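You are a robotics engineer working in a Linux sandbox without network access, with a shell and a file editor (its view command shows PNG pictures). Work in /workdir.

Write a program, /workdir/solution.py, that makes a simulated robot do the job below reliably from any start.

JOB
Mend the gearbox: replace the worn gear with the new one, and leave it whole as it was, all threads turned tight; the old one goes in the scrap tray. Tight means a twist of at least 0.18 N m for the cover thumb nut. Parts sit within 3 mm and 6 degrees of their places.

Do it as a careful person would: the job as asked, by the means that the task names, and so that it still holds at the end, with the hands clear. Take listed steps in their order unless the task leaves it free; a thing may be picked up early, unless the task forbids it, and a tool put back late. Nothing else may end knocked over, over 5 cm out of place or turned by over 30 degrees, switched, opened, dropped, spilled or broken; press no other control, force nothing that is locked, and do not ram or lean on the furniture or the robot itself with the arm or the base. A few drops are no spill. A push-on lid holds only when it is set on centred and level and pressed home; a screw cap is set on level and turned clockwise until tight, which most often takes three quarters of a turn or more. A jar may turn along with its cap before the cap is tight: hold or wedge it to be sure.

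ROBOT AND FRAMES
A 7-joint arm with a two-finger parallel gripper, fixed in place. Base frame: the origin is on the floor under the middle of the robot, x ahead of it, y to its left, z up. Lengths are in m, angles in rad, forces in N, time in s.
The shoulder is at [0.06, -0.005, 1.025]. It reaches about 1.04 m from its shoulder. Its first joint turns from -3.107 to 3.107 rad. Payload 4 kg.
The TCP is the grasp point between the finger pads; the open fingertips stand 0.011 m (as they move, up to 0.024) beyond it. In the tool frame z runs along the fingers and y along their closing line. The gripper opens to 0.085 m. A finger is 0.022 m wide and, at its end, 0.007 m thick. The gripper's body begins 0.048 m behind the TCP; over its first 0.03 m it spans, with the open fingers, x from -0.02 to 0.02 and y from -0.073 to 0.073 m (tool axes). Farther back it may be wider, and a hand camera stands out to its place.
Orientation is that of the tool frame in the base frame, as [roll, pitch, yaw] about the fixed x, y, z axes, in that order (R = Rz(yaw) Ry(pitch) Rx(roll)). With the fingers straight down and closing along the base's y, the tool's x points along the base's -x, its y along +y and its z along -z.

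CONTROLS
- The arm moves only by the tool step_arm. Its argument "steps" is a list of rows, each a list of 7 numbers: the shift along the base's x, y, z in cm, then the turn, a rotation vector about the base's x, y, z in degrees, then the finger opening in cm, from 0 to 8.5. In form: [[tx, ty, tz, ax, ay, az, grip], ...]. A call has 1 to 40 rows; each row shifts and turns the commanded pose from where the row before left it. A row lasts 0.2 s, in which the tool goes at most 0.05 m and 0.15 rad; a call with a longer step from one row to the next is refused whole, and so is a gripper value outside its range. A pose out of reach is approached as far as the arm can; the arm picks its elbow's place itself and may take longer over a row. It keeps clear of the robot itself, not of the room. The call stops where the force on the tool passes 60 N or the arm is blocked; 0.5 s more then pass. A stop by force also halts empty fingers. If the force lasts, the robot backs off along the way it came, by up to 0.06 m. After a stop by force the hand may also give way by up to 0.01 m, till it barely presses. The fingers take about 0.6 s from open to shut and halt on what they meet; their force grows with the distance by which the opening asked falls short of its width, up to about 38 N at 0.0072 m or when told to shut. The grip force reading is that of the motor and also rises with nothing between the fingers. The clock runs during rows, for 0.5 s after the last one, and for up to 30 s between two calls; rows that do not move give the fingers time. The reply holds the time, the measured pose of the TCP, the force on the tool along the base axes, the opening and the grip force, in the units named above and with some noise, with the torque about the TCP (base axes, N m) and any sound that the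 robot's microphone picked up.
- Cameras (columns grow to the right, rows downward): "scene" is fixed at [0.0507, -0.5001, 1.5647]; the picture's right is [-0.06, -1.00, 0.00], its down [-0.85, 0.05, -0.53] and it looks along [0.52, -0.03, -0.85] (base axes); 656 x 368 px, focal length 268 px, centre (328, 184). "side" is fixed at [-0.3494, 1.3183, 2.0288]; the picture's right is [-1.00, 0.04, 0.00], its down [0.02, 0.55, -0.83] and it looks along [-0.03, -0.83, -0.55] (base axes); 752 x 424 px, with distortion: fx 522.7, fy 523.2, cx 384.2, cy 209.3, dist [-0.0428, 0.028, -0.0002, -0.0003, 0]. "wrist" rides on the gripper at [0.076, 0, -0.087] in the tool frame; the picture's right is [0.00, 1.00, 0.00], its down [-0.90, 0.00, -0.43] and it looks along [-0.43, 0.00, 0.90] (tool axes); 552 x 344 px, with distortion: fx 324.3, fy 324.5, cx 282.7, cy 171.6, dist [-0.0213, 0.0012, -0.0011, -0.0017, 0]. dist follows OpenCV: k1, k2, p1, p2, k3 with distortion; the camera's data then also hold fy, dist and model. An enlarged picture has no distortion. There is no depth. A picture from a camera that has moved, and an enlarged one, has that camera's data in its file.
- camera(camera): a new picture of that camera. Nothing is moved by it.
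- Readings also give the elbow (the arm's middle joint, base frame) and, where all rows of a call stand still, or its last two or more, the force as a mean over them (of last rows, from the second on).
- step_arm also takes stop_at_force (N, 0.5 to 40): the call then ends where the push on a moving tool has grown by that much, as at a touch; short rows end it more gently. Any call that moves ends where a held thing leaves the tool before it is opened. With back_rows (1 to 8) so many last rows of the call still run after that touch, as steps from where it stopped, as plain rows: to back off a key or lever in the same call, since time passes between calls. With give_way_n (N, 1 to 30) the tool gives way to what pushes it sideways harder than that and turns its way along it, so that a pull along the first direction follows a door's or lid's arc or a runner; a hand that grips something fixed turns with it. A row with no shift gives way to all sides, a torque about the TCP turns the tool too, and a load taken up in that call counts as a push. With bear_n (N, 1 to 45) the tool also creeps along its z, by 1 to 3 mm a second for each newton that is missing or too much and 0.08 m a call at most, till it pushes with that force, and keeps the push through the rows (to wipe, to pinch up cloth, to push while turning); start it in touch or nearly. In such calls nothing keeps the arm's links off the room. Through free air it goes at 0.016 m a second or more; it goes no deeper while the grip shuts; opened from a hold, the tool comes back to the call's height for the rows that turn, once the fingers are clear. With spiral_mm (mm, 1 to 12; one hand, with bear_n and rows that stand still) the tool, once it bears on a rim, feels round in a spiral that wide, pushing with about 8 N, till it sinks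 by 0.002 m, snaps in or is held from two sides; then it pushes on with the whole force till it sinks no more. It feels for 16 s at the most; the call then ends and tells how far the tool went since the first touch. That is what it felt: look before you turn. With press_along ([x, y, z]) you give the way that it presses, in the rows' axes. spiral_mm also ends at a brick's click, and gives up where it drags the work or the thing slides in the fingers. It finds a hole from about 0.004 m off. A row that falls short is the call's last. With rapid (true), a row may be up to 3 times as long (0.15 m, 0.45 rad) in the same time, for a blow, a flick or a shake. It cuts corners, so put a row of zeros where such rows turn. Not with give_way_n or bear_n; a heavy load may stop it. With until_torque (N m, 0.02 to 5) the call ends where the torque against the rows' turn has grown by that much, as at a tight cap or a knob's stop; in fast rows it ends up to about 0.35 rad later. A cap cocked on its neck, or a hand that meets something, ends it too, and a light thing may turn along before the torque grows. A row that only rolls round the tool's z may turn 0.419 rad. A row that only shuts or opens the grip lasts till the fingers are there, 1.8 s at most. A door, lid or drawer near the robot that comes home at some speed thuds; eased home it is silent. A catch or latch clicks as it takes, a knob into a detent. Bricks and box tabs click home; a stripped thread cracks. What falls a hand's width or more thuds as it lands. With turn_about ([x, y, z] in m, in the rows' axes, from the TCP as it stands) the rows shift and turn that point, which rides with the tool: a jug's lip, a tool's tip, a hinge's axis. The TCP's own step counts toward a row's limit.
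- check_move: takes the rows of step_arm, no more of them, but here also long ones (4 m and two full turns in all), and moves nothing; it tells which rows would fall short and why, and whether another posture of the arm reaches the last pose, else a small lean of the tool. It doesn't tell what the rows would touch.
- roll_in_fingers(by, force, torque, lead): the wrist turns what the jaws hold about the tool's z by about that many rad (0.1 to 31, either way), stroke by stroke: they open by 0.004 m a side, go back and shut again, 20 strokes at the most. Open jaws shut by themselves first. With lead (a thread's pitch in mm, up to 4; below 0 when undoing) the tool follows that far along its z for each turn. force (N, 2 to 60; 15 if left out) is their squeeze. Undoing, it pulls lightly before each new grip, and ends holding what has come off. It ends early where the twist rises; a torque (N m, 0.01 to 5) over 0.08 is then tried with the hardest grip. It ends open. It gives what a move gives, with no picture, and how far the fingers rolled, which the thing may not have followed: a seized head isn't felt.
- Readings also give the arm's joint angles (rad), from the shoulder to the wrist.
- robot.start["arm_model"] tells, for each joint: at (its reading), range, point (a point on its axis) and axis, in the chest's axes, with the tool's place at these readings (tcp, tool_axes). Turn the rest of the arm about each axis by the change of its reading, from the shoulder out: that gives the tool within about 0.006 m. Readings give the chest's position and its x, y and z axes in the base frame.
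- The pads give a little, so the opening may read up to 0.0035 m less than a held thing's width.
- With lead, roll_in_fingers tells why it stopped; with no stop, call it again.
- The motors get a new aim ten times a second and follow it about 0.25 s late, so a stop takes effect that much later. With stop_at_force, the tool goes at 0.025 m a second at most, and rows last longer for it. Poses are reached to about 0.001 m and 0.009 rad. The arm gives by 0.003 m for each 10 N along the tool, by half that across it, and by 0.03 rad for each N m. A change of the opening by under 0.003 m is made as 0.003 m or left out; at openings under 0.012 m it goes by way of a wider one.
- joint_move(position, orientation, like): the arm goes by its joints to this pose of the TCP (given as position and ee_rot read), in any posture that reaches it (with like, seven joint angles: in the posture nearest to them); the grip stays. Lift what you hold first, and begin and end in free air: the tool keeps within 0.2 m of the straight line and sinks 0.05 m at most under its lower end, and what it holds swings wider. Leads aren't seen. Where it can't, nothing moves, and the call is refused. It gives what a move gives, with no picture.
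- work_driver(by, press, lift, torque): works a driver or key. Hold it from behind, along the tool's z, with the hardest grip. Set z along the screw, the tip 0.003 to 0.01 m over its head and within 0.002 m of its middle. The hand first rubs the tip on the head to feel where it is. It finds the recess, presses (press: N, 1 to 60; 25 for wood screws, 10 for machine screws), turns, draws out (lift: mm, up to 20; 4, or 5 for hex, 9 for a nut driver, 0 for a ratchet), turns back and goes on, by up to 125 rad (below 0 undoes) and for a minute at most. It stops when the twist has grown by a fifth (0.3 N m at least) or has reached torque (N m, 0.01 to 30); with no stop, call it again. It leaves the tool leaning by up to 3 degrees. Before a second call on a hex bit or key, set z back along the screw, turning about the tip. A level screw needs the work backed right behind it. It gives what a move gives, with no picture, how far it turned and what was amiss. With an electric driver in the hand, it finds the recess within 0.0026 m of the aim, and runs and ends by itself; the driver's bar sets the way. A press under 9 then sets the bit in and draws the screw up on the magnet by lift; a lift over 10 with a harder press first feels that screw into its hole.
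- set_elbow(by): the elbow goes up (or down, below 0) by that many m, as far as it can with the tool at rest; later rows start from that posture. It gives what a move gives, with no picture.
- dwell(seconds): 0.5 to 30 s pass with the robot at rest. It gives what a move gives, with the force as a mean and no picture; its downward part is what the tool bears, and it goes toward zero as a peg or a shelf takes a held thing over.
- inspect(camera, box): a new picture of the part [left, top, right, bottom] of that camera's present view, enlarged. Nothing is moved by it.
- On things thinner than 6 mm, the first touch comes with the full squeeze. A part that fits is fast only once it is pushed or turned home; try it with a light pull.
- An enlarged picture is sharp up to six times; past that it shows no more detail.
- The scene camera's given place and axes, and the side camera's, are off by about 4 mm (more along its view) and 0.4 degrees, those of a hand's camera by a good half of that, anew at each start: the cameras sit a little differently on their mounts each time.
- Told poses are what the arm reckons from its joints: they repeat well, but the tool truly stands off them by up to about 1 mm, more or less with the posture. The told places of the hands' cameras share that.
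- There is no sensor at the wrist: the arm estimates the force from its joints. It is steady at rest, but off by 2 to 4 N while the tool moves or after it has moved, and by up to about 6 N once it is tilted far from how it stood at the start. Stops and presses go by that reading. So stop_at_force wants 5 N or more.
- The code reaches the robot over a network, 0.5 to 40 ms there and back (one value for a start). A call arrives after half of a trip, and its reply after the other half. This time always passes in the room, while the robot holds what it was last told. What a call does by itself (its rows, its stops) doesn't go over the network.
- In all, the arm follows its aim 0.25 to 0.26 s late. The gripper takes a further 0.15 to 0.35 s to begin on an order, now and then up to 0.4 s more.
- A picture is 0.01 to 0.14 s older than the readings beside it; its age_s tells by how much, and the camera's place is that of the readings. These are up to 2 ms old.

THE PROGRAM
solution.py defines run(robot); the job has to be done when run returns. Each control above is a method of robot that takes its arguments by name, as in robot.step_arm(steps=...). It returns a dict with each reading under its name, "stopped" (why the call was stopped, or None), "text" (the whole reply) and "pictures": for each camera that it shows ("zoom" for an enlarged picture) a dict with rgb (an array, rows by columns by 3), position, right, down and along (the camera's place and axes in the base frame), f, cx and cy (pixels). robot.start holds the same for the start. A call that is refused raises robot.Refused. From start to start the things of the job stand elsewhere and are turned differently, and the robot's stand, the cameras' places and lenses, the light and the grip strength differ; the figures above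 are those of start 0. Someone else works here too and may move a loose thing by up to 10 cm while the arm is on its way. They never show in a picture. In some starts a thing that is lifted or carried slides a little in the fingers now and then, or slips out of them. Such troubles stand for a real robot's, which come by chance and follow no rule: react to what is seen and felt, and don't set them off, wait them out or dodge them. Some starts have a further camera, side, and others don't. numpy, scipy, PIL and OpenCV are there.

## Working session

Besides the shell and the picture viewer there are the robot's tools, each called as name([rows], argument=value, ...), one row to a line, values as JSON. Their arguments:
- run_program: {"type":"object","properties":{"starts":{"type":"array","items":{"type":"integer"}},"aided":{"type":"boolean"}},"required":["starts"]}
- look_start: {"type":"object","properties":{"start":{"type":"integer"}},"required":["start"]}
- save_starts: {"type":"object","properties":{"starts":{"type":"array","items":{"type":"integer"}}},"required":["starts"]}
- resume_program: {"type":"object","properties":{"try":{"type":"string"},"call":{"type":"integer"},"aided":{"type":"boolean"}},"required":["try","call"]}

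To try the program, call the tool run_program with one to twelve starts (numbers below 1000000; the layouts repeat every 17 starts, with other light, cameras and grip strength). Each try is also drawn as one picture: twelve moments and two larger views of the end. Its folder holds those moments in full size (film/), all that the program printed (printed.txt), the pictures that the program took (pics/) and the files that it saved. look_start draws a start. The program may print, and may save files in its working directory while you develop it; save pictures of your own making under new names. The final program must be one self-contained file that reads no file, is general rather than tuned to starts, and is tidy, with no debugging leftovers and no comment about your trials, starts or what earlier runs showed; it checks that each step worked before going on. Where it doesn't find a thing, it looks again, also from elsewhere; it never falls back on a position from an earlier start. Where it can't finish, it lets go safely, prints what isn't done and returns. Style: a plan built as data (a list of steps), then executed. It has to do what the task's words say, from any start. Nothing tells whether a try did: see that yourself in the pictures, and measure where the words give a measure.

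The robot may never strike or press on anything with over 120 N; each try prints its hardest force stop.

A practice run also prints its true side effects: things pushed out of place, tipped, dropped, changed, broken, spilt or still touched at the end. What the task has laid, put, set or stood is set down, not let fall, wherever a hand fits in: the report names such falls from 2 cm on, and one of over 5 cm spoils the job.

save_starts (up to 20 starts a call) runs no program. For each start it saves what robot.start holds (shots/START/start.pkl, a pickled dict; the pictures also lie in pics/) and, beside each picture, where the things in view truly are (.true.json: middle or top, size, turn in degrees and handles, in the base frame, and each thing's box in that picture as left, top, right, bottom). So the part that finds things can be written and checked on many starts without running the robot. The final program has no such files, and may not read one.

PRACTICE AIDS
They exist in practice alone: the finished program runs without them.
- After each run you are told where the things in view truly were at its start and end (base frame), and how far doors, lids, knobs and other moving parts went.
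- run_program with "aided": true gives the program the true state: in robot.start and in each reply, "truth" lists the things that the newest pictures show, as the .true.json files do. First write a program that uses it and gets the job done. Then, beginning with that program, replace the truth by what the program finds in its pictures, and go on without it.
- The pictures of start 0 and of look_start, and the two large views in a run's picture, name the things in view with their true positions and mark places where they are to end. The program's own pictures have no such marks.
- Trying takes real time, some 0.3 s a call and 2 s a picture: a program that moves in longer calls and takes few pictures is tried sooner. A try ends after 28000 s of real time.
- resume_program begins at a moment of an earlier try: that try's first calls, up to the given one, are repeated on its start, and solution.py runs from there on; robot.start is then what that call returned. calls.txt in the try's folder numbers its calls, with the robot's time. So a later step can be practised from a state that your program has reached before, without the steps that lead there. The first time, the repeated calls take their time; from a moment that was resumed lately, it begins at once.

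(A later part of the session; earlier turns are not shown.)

View /workdir/view/a.png

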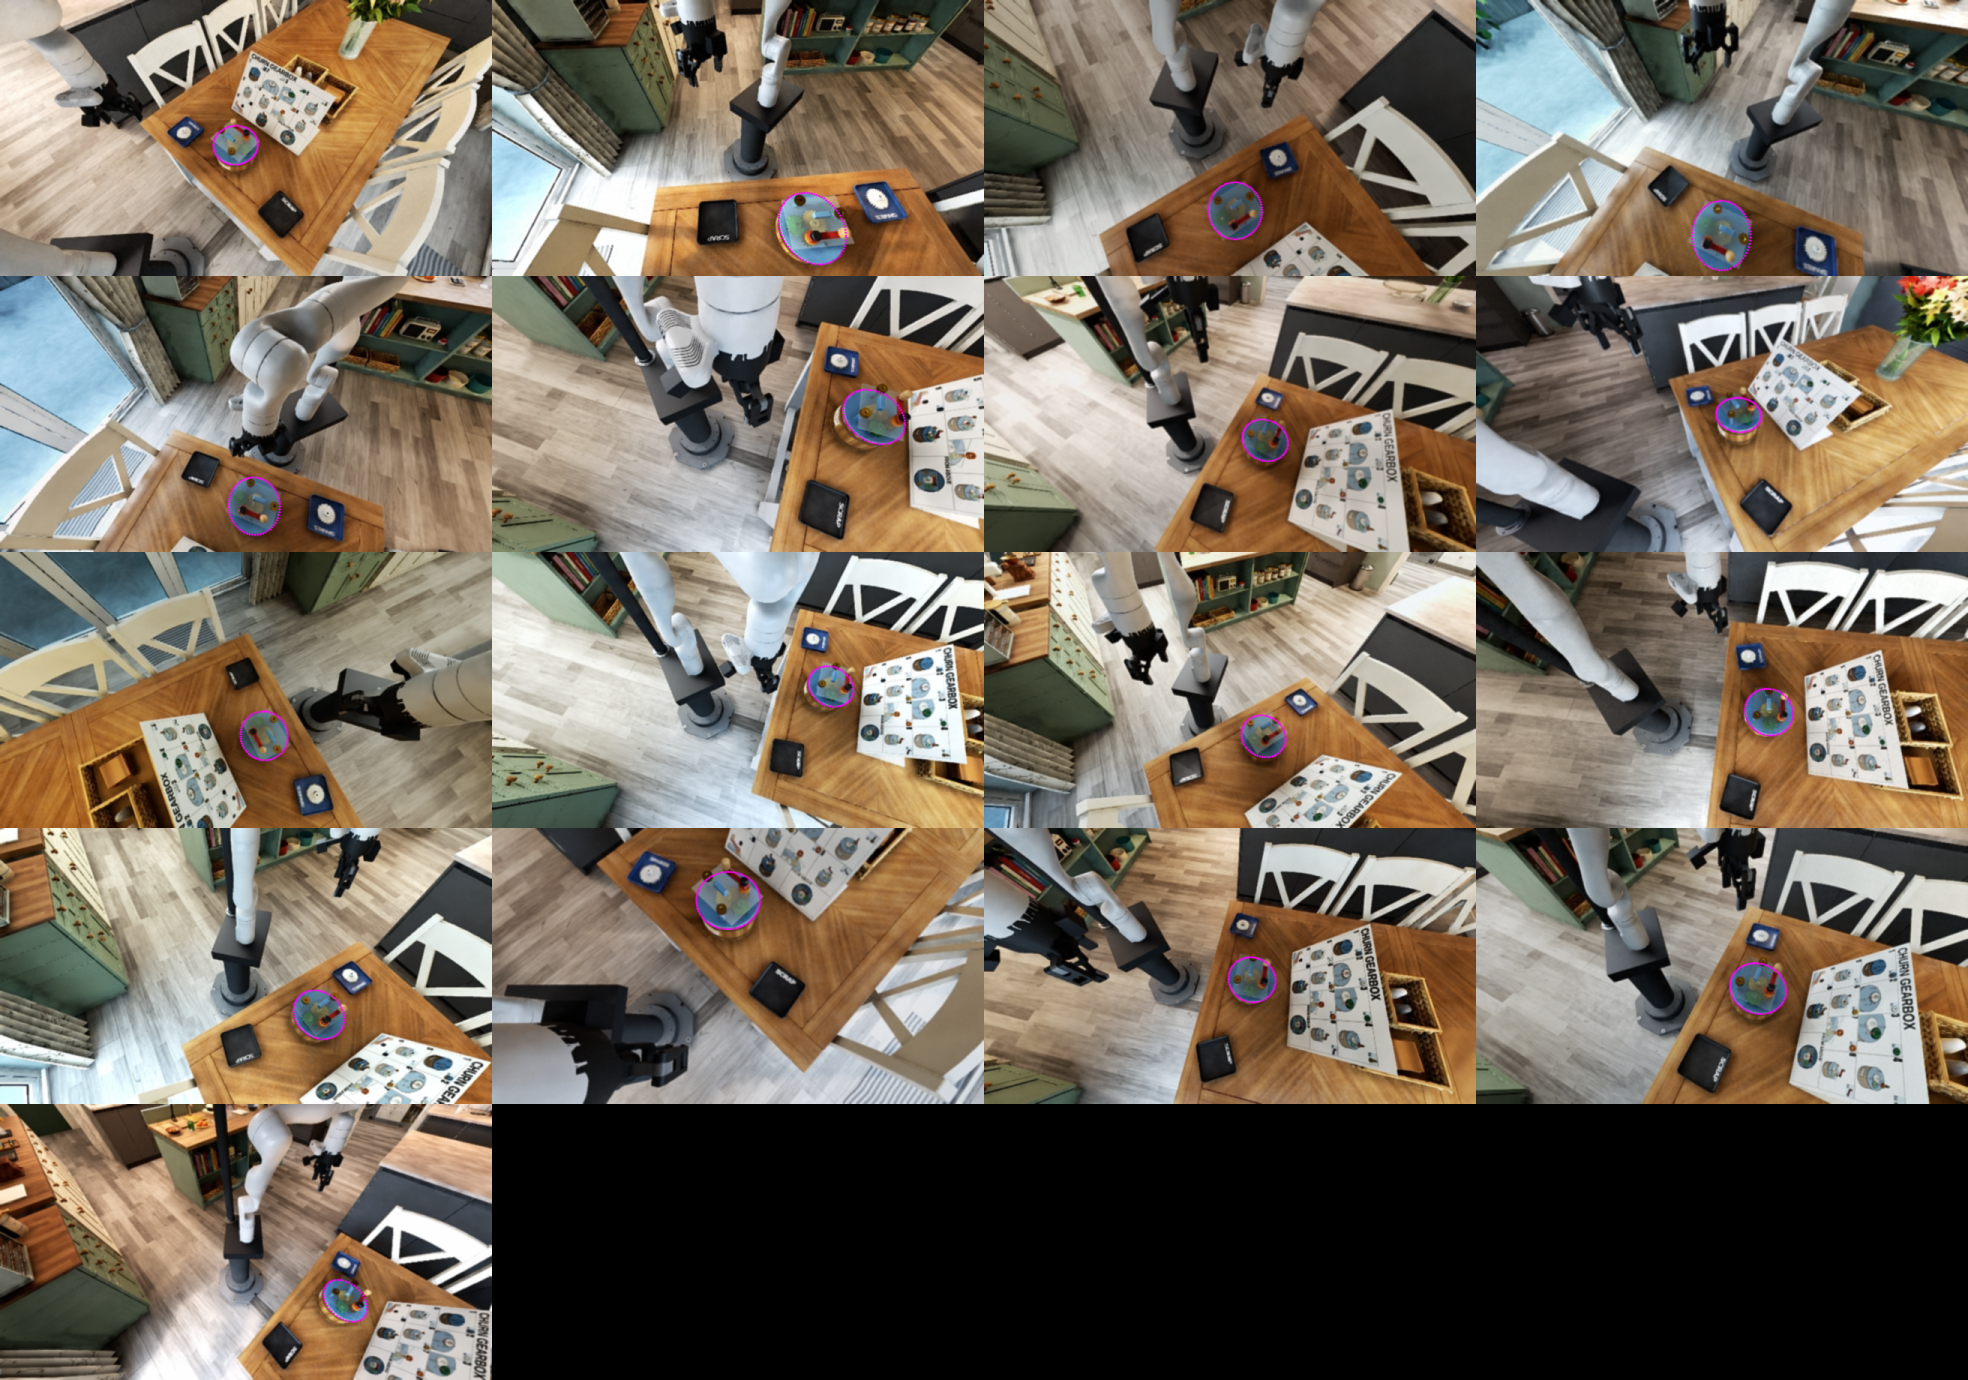

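```bash
cd /workdir; ls -la . src dev; wc -l src/*; cat src/a_head.py src/b_solids.py src/c_things.py
```

```text
.:
total 44
drwxr-xr-x  9 agent agent 4096 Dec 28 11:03 .
drwxr-xr-x 22 root  root  4096 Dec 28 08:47 ..
drwxr-xr-x  2 agent agent 4096 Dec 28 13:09 dev
drwxr-xr-x  2 agent agent 4096 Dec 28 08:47 pics
drwxr-xr-x 25 agent agent 4096 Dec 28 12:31 runs
drwxr-xr-x 19 agent agent 4096 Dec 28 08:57 shots
-rw-r--r--  1 agent agent 6775 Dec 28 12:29 solution.py
drwxr-xr-x  2 agent agent 4096 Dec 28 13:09 src
drwxr-xr-x  3 agent agent 4096 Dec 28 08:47 start0
drwxr-xr-x  2 agent agent 4096 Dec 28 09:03 view

dev:
total 108
drwxr-xr-x 2 agent agent 4096 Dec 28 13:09 .
drwxr-xr-x 9 agent agent 4096 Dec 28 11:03 ..
-rw-r--r-- 1 agent agent 5383 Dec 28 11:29 base.py
-rw-r--r-- 1 agent agent 2298 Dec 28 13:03 cols.py
-rw-r--r-- 1 agent agent 2207 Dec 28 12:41 fit.py
-rw-r--r-- 1 agent agent 1649 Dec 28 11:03 geo1.py
-rw-r--r-- 1 agent agent 1994 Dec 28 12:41 geo2.py
-rw-r--r-- 1 agent agent 1710 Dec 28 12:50 geo3.py
-rw-r--r-- 1 agent agent 4667 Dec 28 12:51 geo4.py
-rw-r--r-- 1 agent agent 2436 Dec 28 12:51 geo5.py
-rw-r--r-- 1 agent agent 1590 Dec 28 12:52 geo6.py
-rw-r--r-- 1 agent agent 1107 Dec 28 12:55 geo7.py
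-rw-r--r-- 1 agent agent 1661 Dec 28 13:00 geo8.py
-rw-r--r-- 1 agent agent 1462 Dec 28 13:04 lib.py
-rw-r--r-- 1 agent agent  826 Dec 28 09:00 mont.py
-rw-r--r-- 1 agent agent 2790 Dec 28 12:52 p_5.json
-rw-r--r-- 1 agent agent 4784 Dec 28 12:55 p_6.json
-rw-r--r-- 1 agent agent 4795 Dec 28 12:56 p_7.json
-rw-r--r-- 1 agent agent  762 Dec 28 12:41 p_churn.json
-rw-r--r-- 1 agent agent  930 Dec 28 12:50 p_pads.json
-rw-r--r-- 1 agent agent 1041 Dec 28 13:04 t_scene.py
-rw-r--r-- 1 agent agent 1599 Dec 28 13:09 t_survey.py
-rw-r--r-- 1 agent agent 1358 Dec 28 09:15 topview.py

src:
total 64
drwxr-xr-x 2 agent agent  4096 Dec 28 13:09 .
drwxr-xr-x 9 agent agent  4096 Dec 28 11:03 ..
-rw-r--r-- 1 agent agent  2014 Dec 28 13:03 a_head.py
-rw-r--r-- 1 agent agent  3559 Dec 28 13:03 b_solids.py
-rw-r--r-- 1 agent agent  7078 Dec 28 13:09 c_things.py
-rw-r--r-- 1 agent agent 13541 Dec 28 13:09 d_vision.py
-rw-r--r-- 1 agent agent  7115 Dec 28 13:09 e_arm.py
-rw-r--r-- 1 agent agent 15399 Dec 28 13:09 f_world.py
   87 src/a_head.py
   80 src/b_solids.py
  143 src/c_things.py
  265 src/d_vision.py
  146 src/e_arm.py
  293 src/f_world.py
 1014 total
"""Mend the churn gearbox: strip it, swap the worn gear for the new one and build it up again.

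Every part is found by fitting its shape to the edges in the hand camera's pictures.
Lengths are in mm and angles in degrees, except where the robot is called.
"""
import math
from dataclasses import dataclass, replace
from functools import cached_property, lru_cache

import cv2
import numpy as np
from scipy.spatial import ConvexHull
from scipy.spatial.transform import Rotation


class Trouble(Exception):
    """A step did not work out."""


# ---------------------------------------------------------------- poses (4 x 4 matrices)

UP = np.array([0.0, 0.0, 1.0])
inv = np.linalg.inv


def pose(at=(0, 0, 0), turn=(0, 0, 0)):
    """A pose from a position and a rotation vector."""
    T = np.eye(4)
    T[:3, :3] = cv2.Rodrigues(np.radians(np.array(turn, float)))[0]
    T[:3, 3] = at
    return T


def shift(x=0.0, y=0.0, z=0.0):
    return pose((x, y, z))


def spin(angle):
    return pose(turn=(0, 0, angle))


def upright(at, yaw):
    return pose(at, (0, 0, yaw))


def apply(T, points):
    return np.asarray(points, float) @ T[:3, :3].T + T[:3, 3]


def about(point, turn):
    """The motion that turns space about a point."""
    return pose(point, turn) @ pose(-np.asarray(point, float))


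def turn_of(T):
    return Rotation.from_matrix(T[:3, :3]).as_rotvec(degrees=True)


def bearing(vector):
    return math.degrees(math.atan2(vector[1], vector[0]))


def heading(angle):
    return np.array([math.cos(math.radians(angle)), math.sin(math.radians(angle)), 0.0])


def yaw_of(T):
    return bearing(T[:3, 0])


def tilt_of(T):
    return math.degrees(math.acos(np.clip(T[2, 2], -1, 1)))


def wrap(angle, period=360.0):
    return (angle + period / 2) % period - period / 2


def norm(vector):
    return float(np.linalg.norm(vector))


def grid(*axes):
    """Every combination of the given values, one per row."""
    return np.stack(np.meshgrid(*axes, indexing='ij'), -1).reshape(-1, len(axes))


# ---------------------------------------------------------------- shapes (lists of solids)

class Solid:
    """A convex piece of a thing. Its outline and its rims (closed lines) show as edges."""

    def __init__(self, corners, rims=(), outline=True, clear=False):
        hull = ConvexHull(corners)
        self.corners = hull.points[hull.vertices]
        self.planes = np.unique(hull.equations.round(4), axis=0)
        self.middle = self.corners.mean(0)
        self.radius = np.linalg.norm(self.corners - self.middle, axis=1).max()
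        self.rims = [np.asarray(rim, float) for rim in rims]
        self.outline, self.clear = outline, clear

    @cached_property
    def skin(self):
        """Points spread over the surface."""
        step = 2.5 if self.radius < 60 else 5.0
        points = grid(*(np.linspace(low, high, math.ceil((high - low) / step) + 1)
                        for low, high in zip(self.corners.min(0), self.corners.max(0))))
        heights = points @ self.planes[:, :3].T + self.planes[:, 3]
        height, face = heights.max(1), self.planes[heights.argmax(1), :3]
        return (points - height[:, None] * face)[np.abs(height) <= step / 2]

    def hides(self, points, eye, margin):
        """Which points the solid, grown by the margin, hides from the eye."""
        rays = eye - points
        hidden = (np.linalg.norm(np.cross(rays, self.middle - points), axis=1)
                  < (self.radius + 2) * np.linalg.norm(rays, axis=1))
        outside = points[hidden] @ self.planes[:, :3].T + self.planes[:, 3] - margin
        closing = rays[hidden] @ self.planes[:, :3].T
        with np.errstate(divide='ignore', invalid='ignore'):
            crossing = -outside / closing
        enter = np.where(closing < 0, crossing, 0).max(1)
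        leave = np.where(closing >= 0, crossing, 1).min(1)
        hidden[hidden] = np.maximum(enter, 0) < np.minimum(leave, 1)
        return hidden


def ring(radius, z, at=(0, 0)):
    angle = np.linspace(0, 2 * np.pi, 96 if radius > 40 else 32, endpoint=False)
    return np.c_[at[0] + radius * np.cos(angle), at[1] + radius * np.sin(angle), np.full_like(angle, z)]


def square(half, z):
    return [(-half, -half, z), (half, -half, z), (half, half, z), (-half, half, z)]


def lathe(profile, rims=(), at=(0, 0), **options):
    """A round solid from (radius, height) pairs."""
    return Solid(np.vstack([ring(r, z, at) for r, z in profile]), [ring(r, z, at) for r, z in rims], **options)


def rod(radius, foot, top, at):
    return lathe([(radius, foot), (radius, top - 1), (radius - 1, top)], at=at)


def block(low, high, rounding=0.0, rims=(), **options):
    """A box with rounded edges."""
    corners = grid(*zip(np.add(low, rounding), np.subtract(high, rounding)))
    if rounding:
        ball = grid(*[(-1.0, 0.0, 1.0)] * 3)
        ball = ball[ball.any(1)]
        corners = (corners[:, None] + rounding * ball / np.linalg.norm(ball, axis=1, keepdims=True)).reshape(-1, 3)
    return Solid(corners, rims, **options)


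def wheel(teeth, foot, top, phase=0.0):
    """A toothed wheel of module 2.5."""
    flank = [(2.25, 0.09), (0.05, 0.21), (-3.15, 0.25)]
    tooth = [(r, -share) for r, share in flank[::-1]] + flank
    rim = np.array([(1.25 * teeth + r) * heading(phase + (k + share) * 360 / teeth)
                    for k in range(teeth) for r, share in tooth])
    return Solid(np.vstack([rim + foot * UP, rim + top * UP]), [rim + foot * UP, rim + top * UP], outline=False)


def corners_of(shape):
    return np.vstack([solid.corners for solid in shape])


# ---------------------------------------------------------------- the things of the job

@dataclass(frozen=True)
class Hold:
    """Where the fingers can take a part: across its z axis anywhere round, or else along its y axis."""
    centre: tuple
    width: float
    round: bool = True


@dataclass(eq=False)
class Thing:
    """A thing with its shape (z up, standing on z = 0) and what is known of its whereabouts."""
    name: str
    shape: list
    colour: tuple
    period: float = 0.0            # the turn about z after which it looks the same; 0 if it is round
    holds: tuple = ()              # the first is the usual one, the others help to stand it up
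    rests: tuple = ()              # the turns in which it may lie once it has fallen over
    seat: tuple = (0, 0, 0)        # its place in the churn's frame
    mouth: float = 0.0             # the height over its seat at which the close fit begins
    tip: float = 0.0               # the height over its seat at which it is clear of its pin
    slop: float = 0.0              # how far it can lean on its pin
    pose: np.ndarray = None

    @cached_property
    def corners(self):
        return corners_of(self.shape)

    @cached_property
    def skin(self):
        return np.vstack([solid.skin for solid in self.shape])

    @cached_property
    def middle(self):
        return (self.corners.min(0) + self.corners.max(0)) / 2

    @cached_property
    def radius(self):
        return np.linalg.norm(self.corners - self.middle, axis=1).max()

    def resting(self, turn, spot):
        """Its pose when it is so turned and rests with its middle over the spot."""
        turned = apply(turn, self.corners)
        return pose(np.subtract(spot, [*apply(turn, self.middle)[:2], turned[:, 2].min()])) @ turn


GEAR_PIN, GREEN_PIN, PINION_PIN = (0, 0), (50.2, 0), (30, 34.85)
STUDS = (-62.2, -11.9), (34, -54)
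LID_HEIGHT, LID_RADIUS, COVER_HEIGHT = 111, 90, 153
TRAY_FLOOR = 4
ON_SIDE, ON_HEAD = (0, 90, 0), (0, 180, 0)


def make_things():
    """The things of the job by their short names."""
    churn = [lathe([(LID_RADIUS, LID_HEIGHT - 4), (LID_RADIUS, LID_HEIGHT - 0.3)]),
             lathe([(86, 0), (86, LID_HEIGHT - 4)], outline=False), rod(4.7, LID_HEIGHT, 148, (-5.5, 50.1))]
    for at in STUDS:
        churn += [rod(6.1, LID_HEIGHT, 148, at), rod(3, 148, 158.2, at)]
    for at in GEAR_PIN, GREEN_PIN, PINION_PIN:
        churn += [lathe([(6.1, LID_HEIGHT), (6.1, 114)], at=at), rod(2.9, 114, 139, at)]

    tray = [block((-62, -62, 0), (62, 62, TRAY_FLOOR), outline=False)]
    tray += [Solid(apply(spin(side), grid((62, 65), (-61, 61), (0, 16)))) for side in (0, 90, 180, 270)]

    gear = Thing('new gear', [wheel(28, 0, 8), lathe([(10.05, 8), (10.05, 24)], [(10.05, 24), (3.7, 24)])],
                 (235, 225, 205), 360 / 28, (Hold((0, 0, 17), 20), Hold((0, 0, 4), 73)),
                 (ON_SIDE, (0, 150, 0), ON_HEAD), (*GEAR_PIN, 114), 25, 25)
    nut = Thing('left thumb nut', [lathe([(7.6, 0), (7.6, 4.8)], [(7.6, 0), (3.8, 0)]),
                                   lathe([(13.35, 4.8), (13.35, 15.9)], [(13.35, 4.8), (13.35, 15.9), (3.9, 15.9)])],
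                (150, 100, 20), 0, (Hold((0, 0, 12), 26), Hold((0, 0, 6.5), 26)), (ON_SIDE, ON_HEAD), (*STUDS[0], COVER_HEIGHT), 5, 5)
    holes = [ring(4.3, 5, STUDS[0]), ring(4.3, 5, STUDS[1]), ring(9.2, 5, PINION_PIN)]
    return {
        'churn': Thing('churn', churn, (105, 150, 185), 360),
        'spares tray': Thing('spares tray', tray, (40, 55, 110), 90),
        'scrap tray': Thing('scrap tray', tray, (40, 40, 40), 90),
        'new gear': gear,
        'worn gear': replace(gear, name='worn gear', colour=(200, 170, 85)),
        'green gear': Thing(
            'green gear',
            [wheel(12, 0, 9, 15), wheel(20, 9, 17, 13.2), lathe([(9.05, 17), (9.05, 31)], [(9.05, 31), (3.7, 31)])],
            (45, 115, 60), 18, (Hold((0, 0, 25.5), 18), Hold((0, 0, 13), 53)),
            (ON_SIDE, (0, 142, 0), ON_HEAD), (*GREEN_PIN, 114), 25, 25),
        'pinion': Thing(
            'pinion',
            [lathe([(8, 0), (8, 9)]), wheel(12, 9, 17, 15), lathe([(8, 17), (8, 50.6), (7, 51.6)], [(8, 50.6)]),
             block((-3.95, -3.95, 51.6), (3.95, 3.95, 69.3), 0.6, [square(3.7, 69.3)])],
            (150, 90, 20), 90, (Hold((0, 0, 41), 16),), ((0, 102, 0),), (*PINION_PIN, 114), 25, 25),
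        'cover': Thing(
            'cover',
            [block((-73.7, -63.7, 0), (79.4, 55.5, 5), rims=holes, clear=True),
             block((-34.2, -20.2, 5), (8.2, -6, 23.1), 2.7)],
            (105, 155, 200), 360, (Hold((-5, -13.1, 14.5), 14, False),), (), (0, 0, 148), 10, 36),
        'left nut': nut,
        'front nut': replace(nut, name='front thumb nut', seat=(*STUDS[1], COVER_HEIGHT)),
        'collar': Thing(
            'collar', [lathe([(15.05, 0), (15.05, 11.9)], [(15.05, 0), (15.05, 11.9), (8.7, 11.9)])],
            (235, 130, 35), 0, (Hold((0, 0, 8), 30),), (ON_SIDE,), (*PINION_PIN, COVER_HEIGHT), 12.5, 30),
        'crank': Thing(
            'crank',
            [block((-10.8, -10.8, 0), (10.8, 10.8, 11.2), 2, [square(4.5, 11.2)]),
             block((-76, -6.8, 1.6), (-10.8, 6.8, 9.5), 1.5),
             lathe([(5, 9.5), (11.1, 17.3), (11.1, 36.4), (5.6, 44.3)], at=(-65.8, 0))],
            (150, 30, 30), 360, (Hold((0, 0, 7.5), 22, False), Hold((-65.8, 0, 28), 22)),
            ((90, 0, 0), (-90, 0, 0)), (*PINION_PIN, 165.6), 18, 18, 6),
        'cap': Thing(
            'cap', [lathe([(10.4, 0), (10.45, 14.3), (8.5, 16.4)], [(8.5, 16.4), (6.5, 0)])],
            (35, 35, 40), 0, (Hold((0, 0, 9), 21),), (ON_SIDE, ON_HEAD), (*PINION_PIN, 176.5), 7, 24),
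    }


# ---------------------------------------------------------------- the hand, in the tool frame

def fingertip(opening):
    """How far the fingertips stand beyond the TCP."""
    return math.sqrt(57.15 ** 2 - (opening / 2 - 5.8) ** 2) - 33.1


@lru_cache(None)
def hand_boxes(opening):
    """The low and high corners of the pads, fingers and knuckles, then of the body, wrist and camera."""
    half, tip = opening / 2, fingertip(opening)
    finger = np.array([[(-11, half, tip - 38), (11, half + 7.5, tip)],
                       [(-9, half + 7, tip - 38), (9, half + 14, tip - 10)],
                       [(-19, half + 6, tip - 72), (19, half + 32, tip - 34)]])
    return np.vstack([finger, np.sort(finger * (1, -1, 1), axis=1),
                      [[(-20, -58 - 0.36 * half, -78), (20, 58 + 0.36 * half, -48)],
                       [(-47, -47, -350), (47, 47, -78)], [(0, -48, -140), (118, 48, -70)]]])


@lru_cache(None)
def fingers(opening):
    return [block(low, high) for low, high in hand_boxes(opening)[:6]]


def pad_faces(opening):
    """The grey sides of the finger pads, which the hand camera always has in view."""
    face = np.array([(11.5, 1.57, -3.55), (11.5, 6.7, -3.55), (11.5, 6.7, -37.5), (11.5, 1.57, -37.5)])
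    face += (0, opening / 2, fingertip(opening))
    return [Solid(np.vstack([side, side * (-1, 1, 1)]), [side], outline=False) for side in (face, face * (1, -1, 1))]
```

```bash
cd /workdir; cat src/d_vision.py src/e_arm.py
```

```text
# ---------------------------------------------------------------- fitting shapes to pictures

EDGE_CONTRAST = 0.04
DIRECTIONS = 8


def tone_of(rgb):
    return np.log(np.asarray(rgb, np.float32) + 25)


def hue_of(tone):
    """Red and blue against green, which shade and shine change but little."""
    return tone[..., ::2] - tone[..., 1:2]


def edge_strength(slope):
    return slope ** 2 / (slope ** 2 + EDGE_CONTRAST ** 2)


def camera_of(picture):
    T = pose(1000 * np.asarray(picture['position']))
    T[:3, :3] = Rotation.from_matrix(np.transpose([picture['right'], picture['down'], picture['along']])).as_matrix()
    return T


class View:
    """A picture without distortion, with its camera's pose and the (shape, pose) bodies of the hand in it."""

    def __init__(self, picture, camera, hand=()):
        self.camera, self.hand, self.f = camera, hand, float(picture['f'])
        self.centre = np.array([picture['cx'], picture['cy']], float) - 0.5
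        self.size = np.array(picture['rgb'].shape[1::-1])
        self.tone = cv2.GaussianBlur(tone_of(picture['rgb']), (0, 0), 0.9)
        self.ridge_maps = {}

    def pixels(self, points):
        """Where points of the camera's own frame show."""
        return self.centre + self.f * points[..., :2] / np.maximum(points[..., 2:], 1.0)

    def project(self, points):
        return self.pixels(apply(inv(self.camera), points))

    def rays(self, pixels):
        return np.c_[(pixels - self.centre) / self.f, np.ones(len(pixels))] @ self.camera[:3, :3].T

    def normals(self, points, directions):
        along = self.project(points + 0.1 * directions) - self.project(points)
        return along[:, ::-1] * (1, -1) / (np.linalg.norm(along, axis=1, keepdims=True) + 1e-9)

    def scale(self, point):
        """Pixels per mm at a point."""
        return self.f / max(norm(point - self.camera[:3, 3]), 50)

    def shows(self, pixels, border=3):
        return ((pixels >= border) & (pixels < self.size - 1 - border)).all(-1)

    def tones(self, pixels):
        pixels = np.asarray(pixels, np.float32)
        return cv2.remap(self.tone, pixels[..., 0], pixels[..., 1], cv2.INTER_LINEAR, borderMode=cv2.BORDER_REPLICATE)

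    def hidden(self, points, bodies, margin=0.8):
        """Which points lie behind the hand or behind one of the (shape, pose) bodies."""
        hidden = np.zeros(len(points), bool)
        for shape, place in [*self.hand, *bodies]:
            back = inv(place)
            local, eye = apply(back, points), apply(back, self.camera[:3, 3])
            for solid in shape:
                if not solid.clear:
                    hidden |= solid.hides(local, eye, margin)
        return hidden

    def ridges(self, tolerance):
        """For each direction of the normal, a map of how strong an edge lies within so many pixels."""
        if tolerance not in self.ridge_maps:
            dx, dy = (cv2.Sobel(self.tone, cv2.CV_32F, *order, scale=1 / 8) for order in ((1, 0), (0, 1)))
            xx, xy, yy = (dx * dx).sum(2), (dx * dy).sum(2), (dy * dy).sum(2)
            slope, angle = np.sqrt(xx + yy), 0.5 * np.arctan2(2 * xy, xx - yy)
            v, u = np.indices(slope.shape, np.float32)
            beside = [cv2.remap(slope, u + side * np.cos(angle), v + side * np.sin(angle), cv2.INTER_LINEAR)
                      for side in (-1, 1)]
            strength = edge_strength(slope) * (slope >= np.maximum(*beside))
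            disc = cv2.getStructuringElement(cv2.MORPH_ELLIPSE, (2 * tolerance + 1,) * 2)
            maps = np.array([cv2.GaussianBlur(cv2.dilate(strength * np.cos(angle - k * np.pi / DIRECTIONS) ** 8, disc),
                                              (0, 0), 0.6 * tolerance) for k in range(DIRECTIONS)])
            maps -= 0.4 * np.roll(maps, DIRECTIONS // 2, 0)
            maps[:, [0, -1]] = maps[:, :, [0, -1]] = 0
            self.ridge_maps[tolerance] = maps
        return self.ridge_maps[tolerance]


def trace(line, step):
    """Evenly spaced points along a closed line, with its direction at each."""
    sides = np.roll(line, -1, 0) - line
    lengths = np.linalg.norm(sides, axis=1)
    ends = np.cumsum(lengths)
    along = np.arange(step / 2, ends[-1], step)
    k = np.searchsorted(ends, along)
    directions = sides[k] / lengths[k, None]
    return line[k] + directions * (along - ends[k] + lengths[k])[:, None], directions


def edges(view, shape, place, others=(), spacing=4.0):
    """The points on a shape's edges that a view should show, with the edges' directions, in the shape's frame."""
    seen = inv(view.camera) @ place
    lines = [rim for solid in shape for rim in solid.rims]
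    for solid in shape:
        if solid.outline:
            flat = view.pixels(apply(seen, solid.corners)).astype(np.float32)
            lines.append(solid.corners[cv2.convexHull(flat, returnPoints=False)[:, 0]])
    step = spacing / view.scale(apply(place, shape[0].middle))
    points, directions = (np.vstack(column) for column in zip(*(trace(line, step) for line in lines)))
    keep, eye = view.shows(view.pixels(apply(seen, points))), inv(seen)[:3, 3]
    for solid in shape:
        if not solid.clear:
            keep[keep] = ~solid.hides(points[keep], eye, -0.1)
    keep[keep] = ~view.hidden(apply(place, points[keep]), others)
    return points[keep], directions[keep]


def support(view, points, directions, shifts, step):
    """How well the picture bears out edge points when they are moved by each of the shifts, which lie a step apart."""
    if not len(points):
        return np.zeros(len(shifts))
    maps = view.ridges(max(1, round(0.45 * step * view.scale(points.mean(0)))))
    normals = view.normals(points, directions)
    layer = np.round(np.arctan2(normals[:, 1], normals[:, 0]) * DIRECTIONS / np.pi).astype(int) % DIRECTIONS
    moved = apply(inv(view.camera), points) + (shifts @ view.camera[:3, :3])[:, None]
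    pixels = np.clip(view.pixels(moved) + 0.5, 0, view.size - 1).astype(int)
    return maps[layer, pixels[..., 1], pixels[..., 0]].mean(1)


def nearest_edges(view, pixels, normals, reach):
    """For each pixel the distance along its normal to the likeliest edge, and that edge's strength (0 to 1)."""
    offsets = np.arange(-math.ceil(2 * reach) - 2, math.ceil(2 * reach) + 2.1, 0.5)
    line = pixels[:, None] + offsets[:, None] * normals[:, None]
    aside = 1.2 * (normals[:, ::-1] * (1, -1))[:, None]
    tones = sum(view.tones(line + side * aside) for side in (-1, 0, 1)) / 3
    slope = np.linalg.norm(tones[:, 2:] - tones[:, :-2], axis=2)
    before, here, after = slope[:, :-2], slope[:, 1:-1], slope[:, 2:]
    offsets = offsets[2:-2] + 0.25 * np.clip((after - before) / (2 * here - before - after + 1e-9), -1, 1)
    strength = edge_strength(here) * ((here >= before) & (here > after))
    best = (strength * np.exp(-0.5 * (offsets / reach) ** 2)).argmax(1)
    rows = np.arange(len(pixels))
    return offsets[rows, best], strength[rows, best]


def refine(sightings, start, spread, reaches=(4, 3, 2, 1.5, 1.5, 1.5)):
    """Adjust the numbers x, from a start, until the shapes lie on the edges.

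    sightings(x) lists (view, shape, pose, bodies in the way); spread tells how far from zero each number
    is expected. Gives x and the match: the share of the shapes' edges that the pictures bear out.
    """
    x, spread = np.array(start, float), np.array(spread, float)
    match, samples = 0.0, []

    def pixels(x):
        return [view.project(apply(place, points)) for (view, _, place, _), (points, _) in zip(sightings(x), samples)]

    for turn, reach in enumerate(reaches):
        if turn % 3 == 0:
            samples = [edges(*sighting) for sighting in sightings(x)]
        if sum(len(points) for points, _ in samples) < 12:
            return x, 0.0
        now, found = pixels(x), []
        for (view, _, place, _), (points, directions), seen in zip(sightings(x), samples, now):
            if len(points):
                normals = view.normals(apply(place, points), directions @ place[:3, :3].T)
                found.append((normals, *nearest_edges(view, seen, normals, reach)))
        normals, gap, strength = (np.concatenate(column) for column in zip(*found))
        slopes = np.stack([((np.vstack(pixels(x + 0.01 * unit)) - np.vstack(now)) * normals).sum(1) / 0.01
                           for unit in np.eye(len(x))], 1)
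        change = np.zeros(len(x))
        for _ in range(4):
            weight = 0.2 * strength / (1 + ((gap - slopes @ change) / (0.6 * reach)) ** 2) ** 2
            change = np.linalg.solve(slopes.T @ (slopes * weight[:, None]) + np.diag(spread ** -2),
                                     slopes.T @ (weight * gap) - x / spread ** 2)
        x = x + change
        match = float(np.mean(strength * np.exp(-0.5 * ((gap - slopes @ change) / 1.2) ** 2)))
    return x, match


def fit(views, bodies, frame, scope, spread, others=(), step=1.0):
    """The small motion after which (shape, pose) bodies best fit the views, and the match.

    Scope (how far to search) and spread (how far off to expect them) each hold three shifts and three
    turns along the axes of the frame.
    """
    def motion(x):
        return frame @ pose(x[:3], x[3:]) @ inv(frame)

    def sightings(x):
        moved = [(shape, motion(x) @ place) for shape, place in bodies]
        return [(view, *body, [*others, *moved[:k], *moved[k + 1:]]) for view in views for k, body in enumerate(moved)]

    local = np.vstack([apply(inv(frame) @ place, corners_of(shape)) for shape, place in bodies])
    levers = [np.linalg.norm(np.delete(local, axis, 1), axis=1).max() for axis in range(3)]
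    steps = np.array([step] * 3 + [math.degrees(1.3 * step / lever) for lever in levers])
    axes = [size * np.arange(-round(far / size), round(far / size) + 1) for far, size in zip(scope, steps)]
    shifts, turns = grid(*axes[:3]), grid(*axes[3:])
    scores = np.zeros((len(turns), len(shifts)))
    for view, shape, place, in_the_way in sightings(np.zeros(6)):
        points, along = edges(view, shape, place, in_the_way)
        some = slice(None, None, 1 + len(points) // 120)
        for row, turn in zip(scores, turns):
            turned = motion([0, 0, 0, *turn]) @ place
            row += len(points) * support(view, apply(turned, points[some]), along[some] @ turned[:3, :3].T,
                                         shifts @ frame[:3, :3].T, step)
    trials = np.c_[np.tile(shifts, (len(turns), 1)), np.repeat(turns, len(shifts), 0)]
    scores, top, results = scores.ravel(), abs(scores.max()), []
    while len(results) < 3 and (not results or scores.max() > 0.85 * top):
        start = trials[scores.argmax()]
        scores[(np.abs(trials - start) < 1.5 * steps).all(1)] = -np.inf
        results.append(refine(sightings, start, spread))
    x, match = max(results, key=lambda result: result[1])
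    return motion(x), match


def sweep(view, thing, turns, spots, step):
    """The likeliest poses of a thing that rests, in one of the turns, on one of the spots; best first."""
    spots = spots[view.shows(view.project(spots))]
    tiles = np.unique(np.floor(spots / 80), axis=0, return_inverse=True)[1].ravel()
    scores = np.zeros((len(turns), len(spots)))
    for tile in np.unique(tiles):
        inside = tiles == tile
        middle = spots[inside].mean(0)
        for row, turn in zip(scores, turns):
            place = thing.resting(turn, middle)
            points, along = edges(view, thing.shape, place, spacing=max(3.0, 0.12 * thing.radius))
            row[inside] = support(view, apply(place, points), along @ place[:3, :3].T, spots[inside] - middle, step)
    best, found = scores.max(0, initial=0), []
    while len(found) < 6 and best.max(initial=0) > 0.2:
        k = best.argmax()
        found.append(thing.resting(turns[scores[:, k].argmax()], spots[k]))
        best[np.linalg.norm(spots - spots[k], axis=1) < 0.7 * thing.radius] = 0
    return found


def likeness(view, thing, place, others=()):
    """How near (0 to 1) the colour that shows at a pose comes to the thing's own."""
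    points = apply(place, [0.6 * corner + 0.4 * solid.middle for solid in thing.shape if not solid.clear
                           for corner in solid.corners[::1 + len(solid.corners) // 24]])
    points = points[view.shows(view.project(points)) & ~view.hidden(points, others)]
    if not len(points):
        return 0.0
    tones, own = view.tones(view.project(points)[None])[0], tone_of(thing.colour)
    off = np.hypot(np.linalg.norm(hue_of(tones) - hue_of(own), axis=1) / 0.3, (tones - own).mean(1) / 0.8)
    return float(np.exp(-0.5 * np.percentile(off, 35) ** 2))


def blue_discs(view):
    """Where the churn's blue lid may lie: for each large blue patch, the middle of a level disc of the lid's size."""
    hue = hue_of(view.tone)
    found = []
    for blueness in 0.3, 0.15, 0.0:
        mask = ((hue[..., 1] - hue[..., 0] > blueness) & (hue[..., 0] < blueness / -4)).astype(np.uint8)
        mask = cv2.morphologyEx(mask, cv2.MORPH_CLOSE, np.ones((5, 5), np.uint8))
        patches = cv2.findContours(mask, cv2.RETR_EXTERNAL, cv2.CHAIN_APPROX_SIMPLE)[0]
        for patch in sorted(patches, key=cv2.contourArea)[-4:]:
            rays = view.rays(patch[:, 0].astype(float))
            if cv2.contourArea(patch) > 300 and rays[:, 2].max() < -0.2:
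                (x, y), radius = cv2.minEnclosingCircle((1000 * rays[:, :2] / -rays[:, 2:]).astype(np.float32))
                found.append(view.camera[:3, 3] + np.array([x, y, -1000]) * LID_RADIUS / radius)
    return found


# ---------------------------------------------------------------- the arm

FLIP = np.diag([-1.0, 1.0, -1.0, 1.0])      # between the tool's frame and an upright one
UPPER_ARM, FOREARM, HAND = 420.8, 314.3, 309.5
REACH = 722                                 # of the wrist, with the elbow still bent
TWIST = 135                                 # how far the last joint is turned from its middle
PIVOT = 18                                  # from the TCP to what the fingers hold
GIVE = 0.3                                  # mm that the arm gives for each N along the tool


def lean_of(tool):
    """The rotation vector by which a tool leans from straight down."""
    axis = np.cross(UP, -tool[:3, 2])
    return axis / max(norm(axis), 1e-9) * tilt_of(tool @ FLIP)


def angle_between(a, b):
    return np.degrees(np.arctan2(np.linalg.norm(np.cross(a, b), axis=-1), (a * b).sum(-1)))


class Arm:
    """Gathers rows with to() and jaws(), and sends them with go()."""

    def __init__(self, robot):
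        self.robot, self.rows, self.heard = robot, [], set()
        self.note(robot.start)
        self.aim, self.grip = self.tool, 85.0
        joints = 1000 * np.array(robot.start['arm_model']['point'])
        self.shoulder = 1000 * np.array(robot.start['chest position']) + (*joints[0, :2], joints[1, 2])

    def note(self, reply):
        self.tool = pose(1000 * np.array(reply['position']))
        self.tool[:3, :3] = Rotation.from_euler('xyz', reply['ee_rot']).as_matrix()
        self.opening, self.force = 1000 * reply['opening'], np.array(reply['contact_force'])
        self.heard |= {sound for sound in ('snap', 'crack') if sound in str(reply.get('sound'))}

    def posture(self, tools):
        """For tool poses: the last joint's angle, the wrist's bend and its distance from the shoulder."""
        along = tools[..., :3, 2]
        wrist = tools[..., :3, 3] - HAND * along - self.shoulder
        span, level = np.linalg.norm(wrist, axis=-1), np.linalg.norm(wrist[..., :2], axis=-1)
        rise = (np.arctan2(wrist[..., 2], level)
                - np.arccos(np.clip((FOREARM ** 2 + span ** 2 - UPPER_ARM ** 2) / (2 * FOREARM * span), -1, 1)))
        forearm = wrist * (1, 1, 0) * (np.cos(rise) / level)[..., None] + np.sin(rise)[..., None] * UP
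        hinge = np.cross(along, forearm)
        twist = np.arctan2(-(hinge * tools[..., :3, 0]).sum(-1), (hinge * tools[..., :3, 1]).sum(-1))
        return np.degrees(twist), angle_between(forearm, along), span

    def shortfall(self, tools):
        """By how many degrees tool poses would have to lean towards the shoulder to be in reach."""
        inward = self.shoulder - tools[..., :3, 3] - PIVOT * tools[..., :3, 2]
        far, length = np.linalg.norm(inward, axis=-1), HAND + PIVOT
        allowed = np.degrees(np.arccos(np.clip((far ** 2 + length ** 2 - REACH ** 2) / (2 * far * length), -1, 1)))
        return np.maximum(angle_between(-tools[..., :3, 2], inward) - allowed, 0)

    def within_reach(self, tool):
        pivot = apply(tool, PIVOT * UP)
        axis = np.cross(self.shoulder - pivot, tool[:3, 2])
        return about(pivot, axis / norm(axis) * self.shortfall(tool)) @ tool

    def facing(self, point, twist=0.0, lean=0.0):
        """The tool at a point with its camera on the far side, then twisted, and leant to point outward."""
        return upright(point, bearing(point - self.shoulder) + 180) @ pose(turn=(0, lean, 0)) @ spin(twist) @ FLIP

    def to(self, target, speed=200.0):
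        """Add a straight way to a pose. The hand turns the way round that its last joint allows."""
        ends = self.aim, target
        points, leans = [T[:3, 3] for T in ends], [lean_of(T) for T in ends]
        yaws = [yaw_of(pose(turn=-lean) @ T @ FLIP) for T, lean in zip(ends, leans)]
        needed = (self.posture(target)[0] - self.posture(self.aim)[0]
                  + wrap(bearing(points[1] - self.shoulder) - bearing(points[0] - self.shoulder)))
        swing, tip = needed + wrap(yaws[1] - yaws[0] - needed), norm(leans[1] - leans[0])
        distance = norm(points[1] - points[0])
        rolls_only = distance < 1.5 and tip < 0.05 and norm(leans[0]) < 1
        count = math.ceil(max(distance / (0.2 * speed), (abs(swing) + tip) / (22.6 if rolls_only else 7.5), 1))
        for share in np.arange(1, count + 1) / count:
            self.add_row(self.within_reach(
                pose(points[0] + share * (points[1] - points[0]), leans[0] + share * (leans[1] - leans[0]))
                @ spin(yaws[0] + share * swing) @ FLIP))
        return self

    def add_row(self, tool):
        move, turn = np.round(tool[:3, 3] - self.aim[:3, 3], 1), np.round(turn_of(tool @ inv(self.aim)), 1)
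        self.aim = pose(move) @ about(self.aim[:3, 3], turn) @ self.aim
        self.rows.append([*(move / 10).tolist(), *turn.tolist(), round(self.grip / 10, 2)])

    def rise(self, height, speed=200.0):
        return self.to(shift(z=height) @ self.aim, speed)

    def jaws(self, opening):
        self.grip = min(float(opening), 85.0)
        return self.wait(1)

    def wait(self, rows):
        for _ in range(rows):
            self.add_row(self.aim)
        return self

    def go(self, **options):
        """Send the rows. True if a stop that the options ask for ended them."""
        rows, self.rows = self.rows, []
        for first in range(0, len(rows), 40):
            try:
                reply = self.robot.step_arm(steps=rows[first:first + 40], **options)
            except self.robot.Refused as refusal:
                self.aim = self.tool
                raise Trouble(f'the robot refused a move ({refusal})')
            self.note(reply)
            if reply['stopped']:
                self.aim = self.tool
                if not options or 'left the tool' in reply['stopped']:
                    raise Trouble(reply['stopped'])
                return True
        if 'bear_n' in options:
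            self.aim = self.tool @ shift(z=-GIVE * float(self.force @ self.tool[:3, 2]))
        return False

    def arrive(self):
        """Send the rows, which lead through free air, and see that the tool gets to their end."""
        target = self.aim
        for _ in range(3):
            self.go()
            off = inv(target) @ self.tool
            if norm(off[:3, 3]) < 2 and norm(turn_of(off)) < 1.5:
                return
            self.aim = self.tool
            self.to(target, 100)
        self.rows, self.aim = [], self.tool
        raise Trouble('the arm fell short')

    def lower(self, target, near, beyond=3.0):
        """Come straight down to a pose, slowly from near mm over it, and go on until the hand touches or is beyond it.

        Gives the height over the pose at which it ended.
        """
        def height():
            return self.tool[2, 3] - target[2, 3]

        if height() > near + 2 and self.to(shift(z=near) @ target, 25).go(stop_at_force=10):
            return height()
        self.aim = self.tool
        self.to(shift(z=height() - 2) @ target, 10)
        self.to(shift(z=-beyond) @ target, 10).go(stop_at_force=5)
        return height()
```

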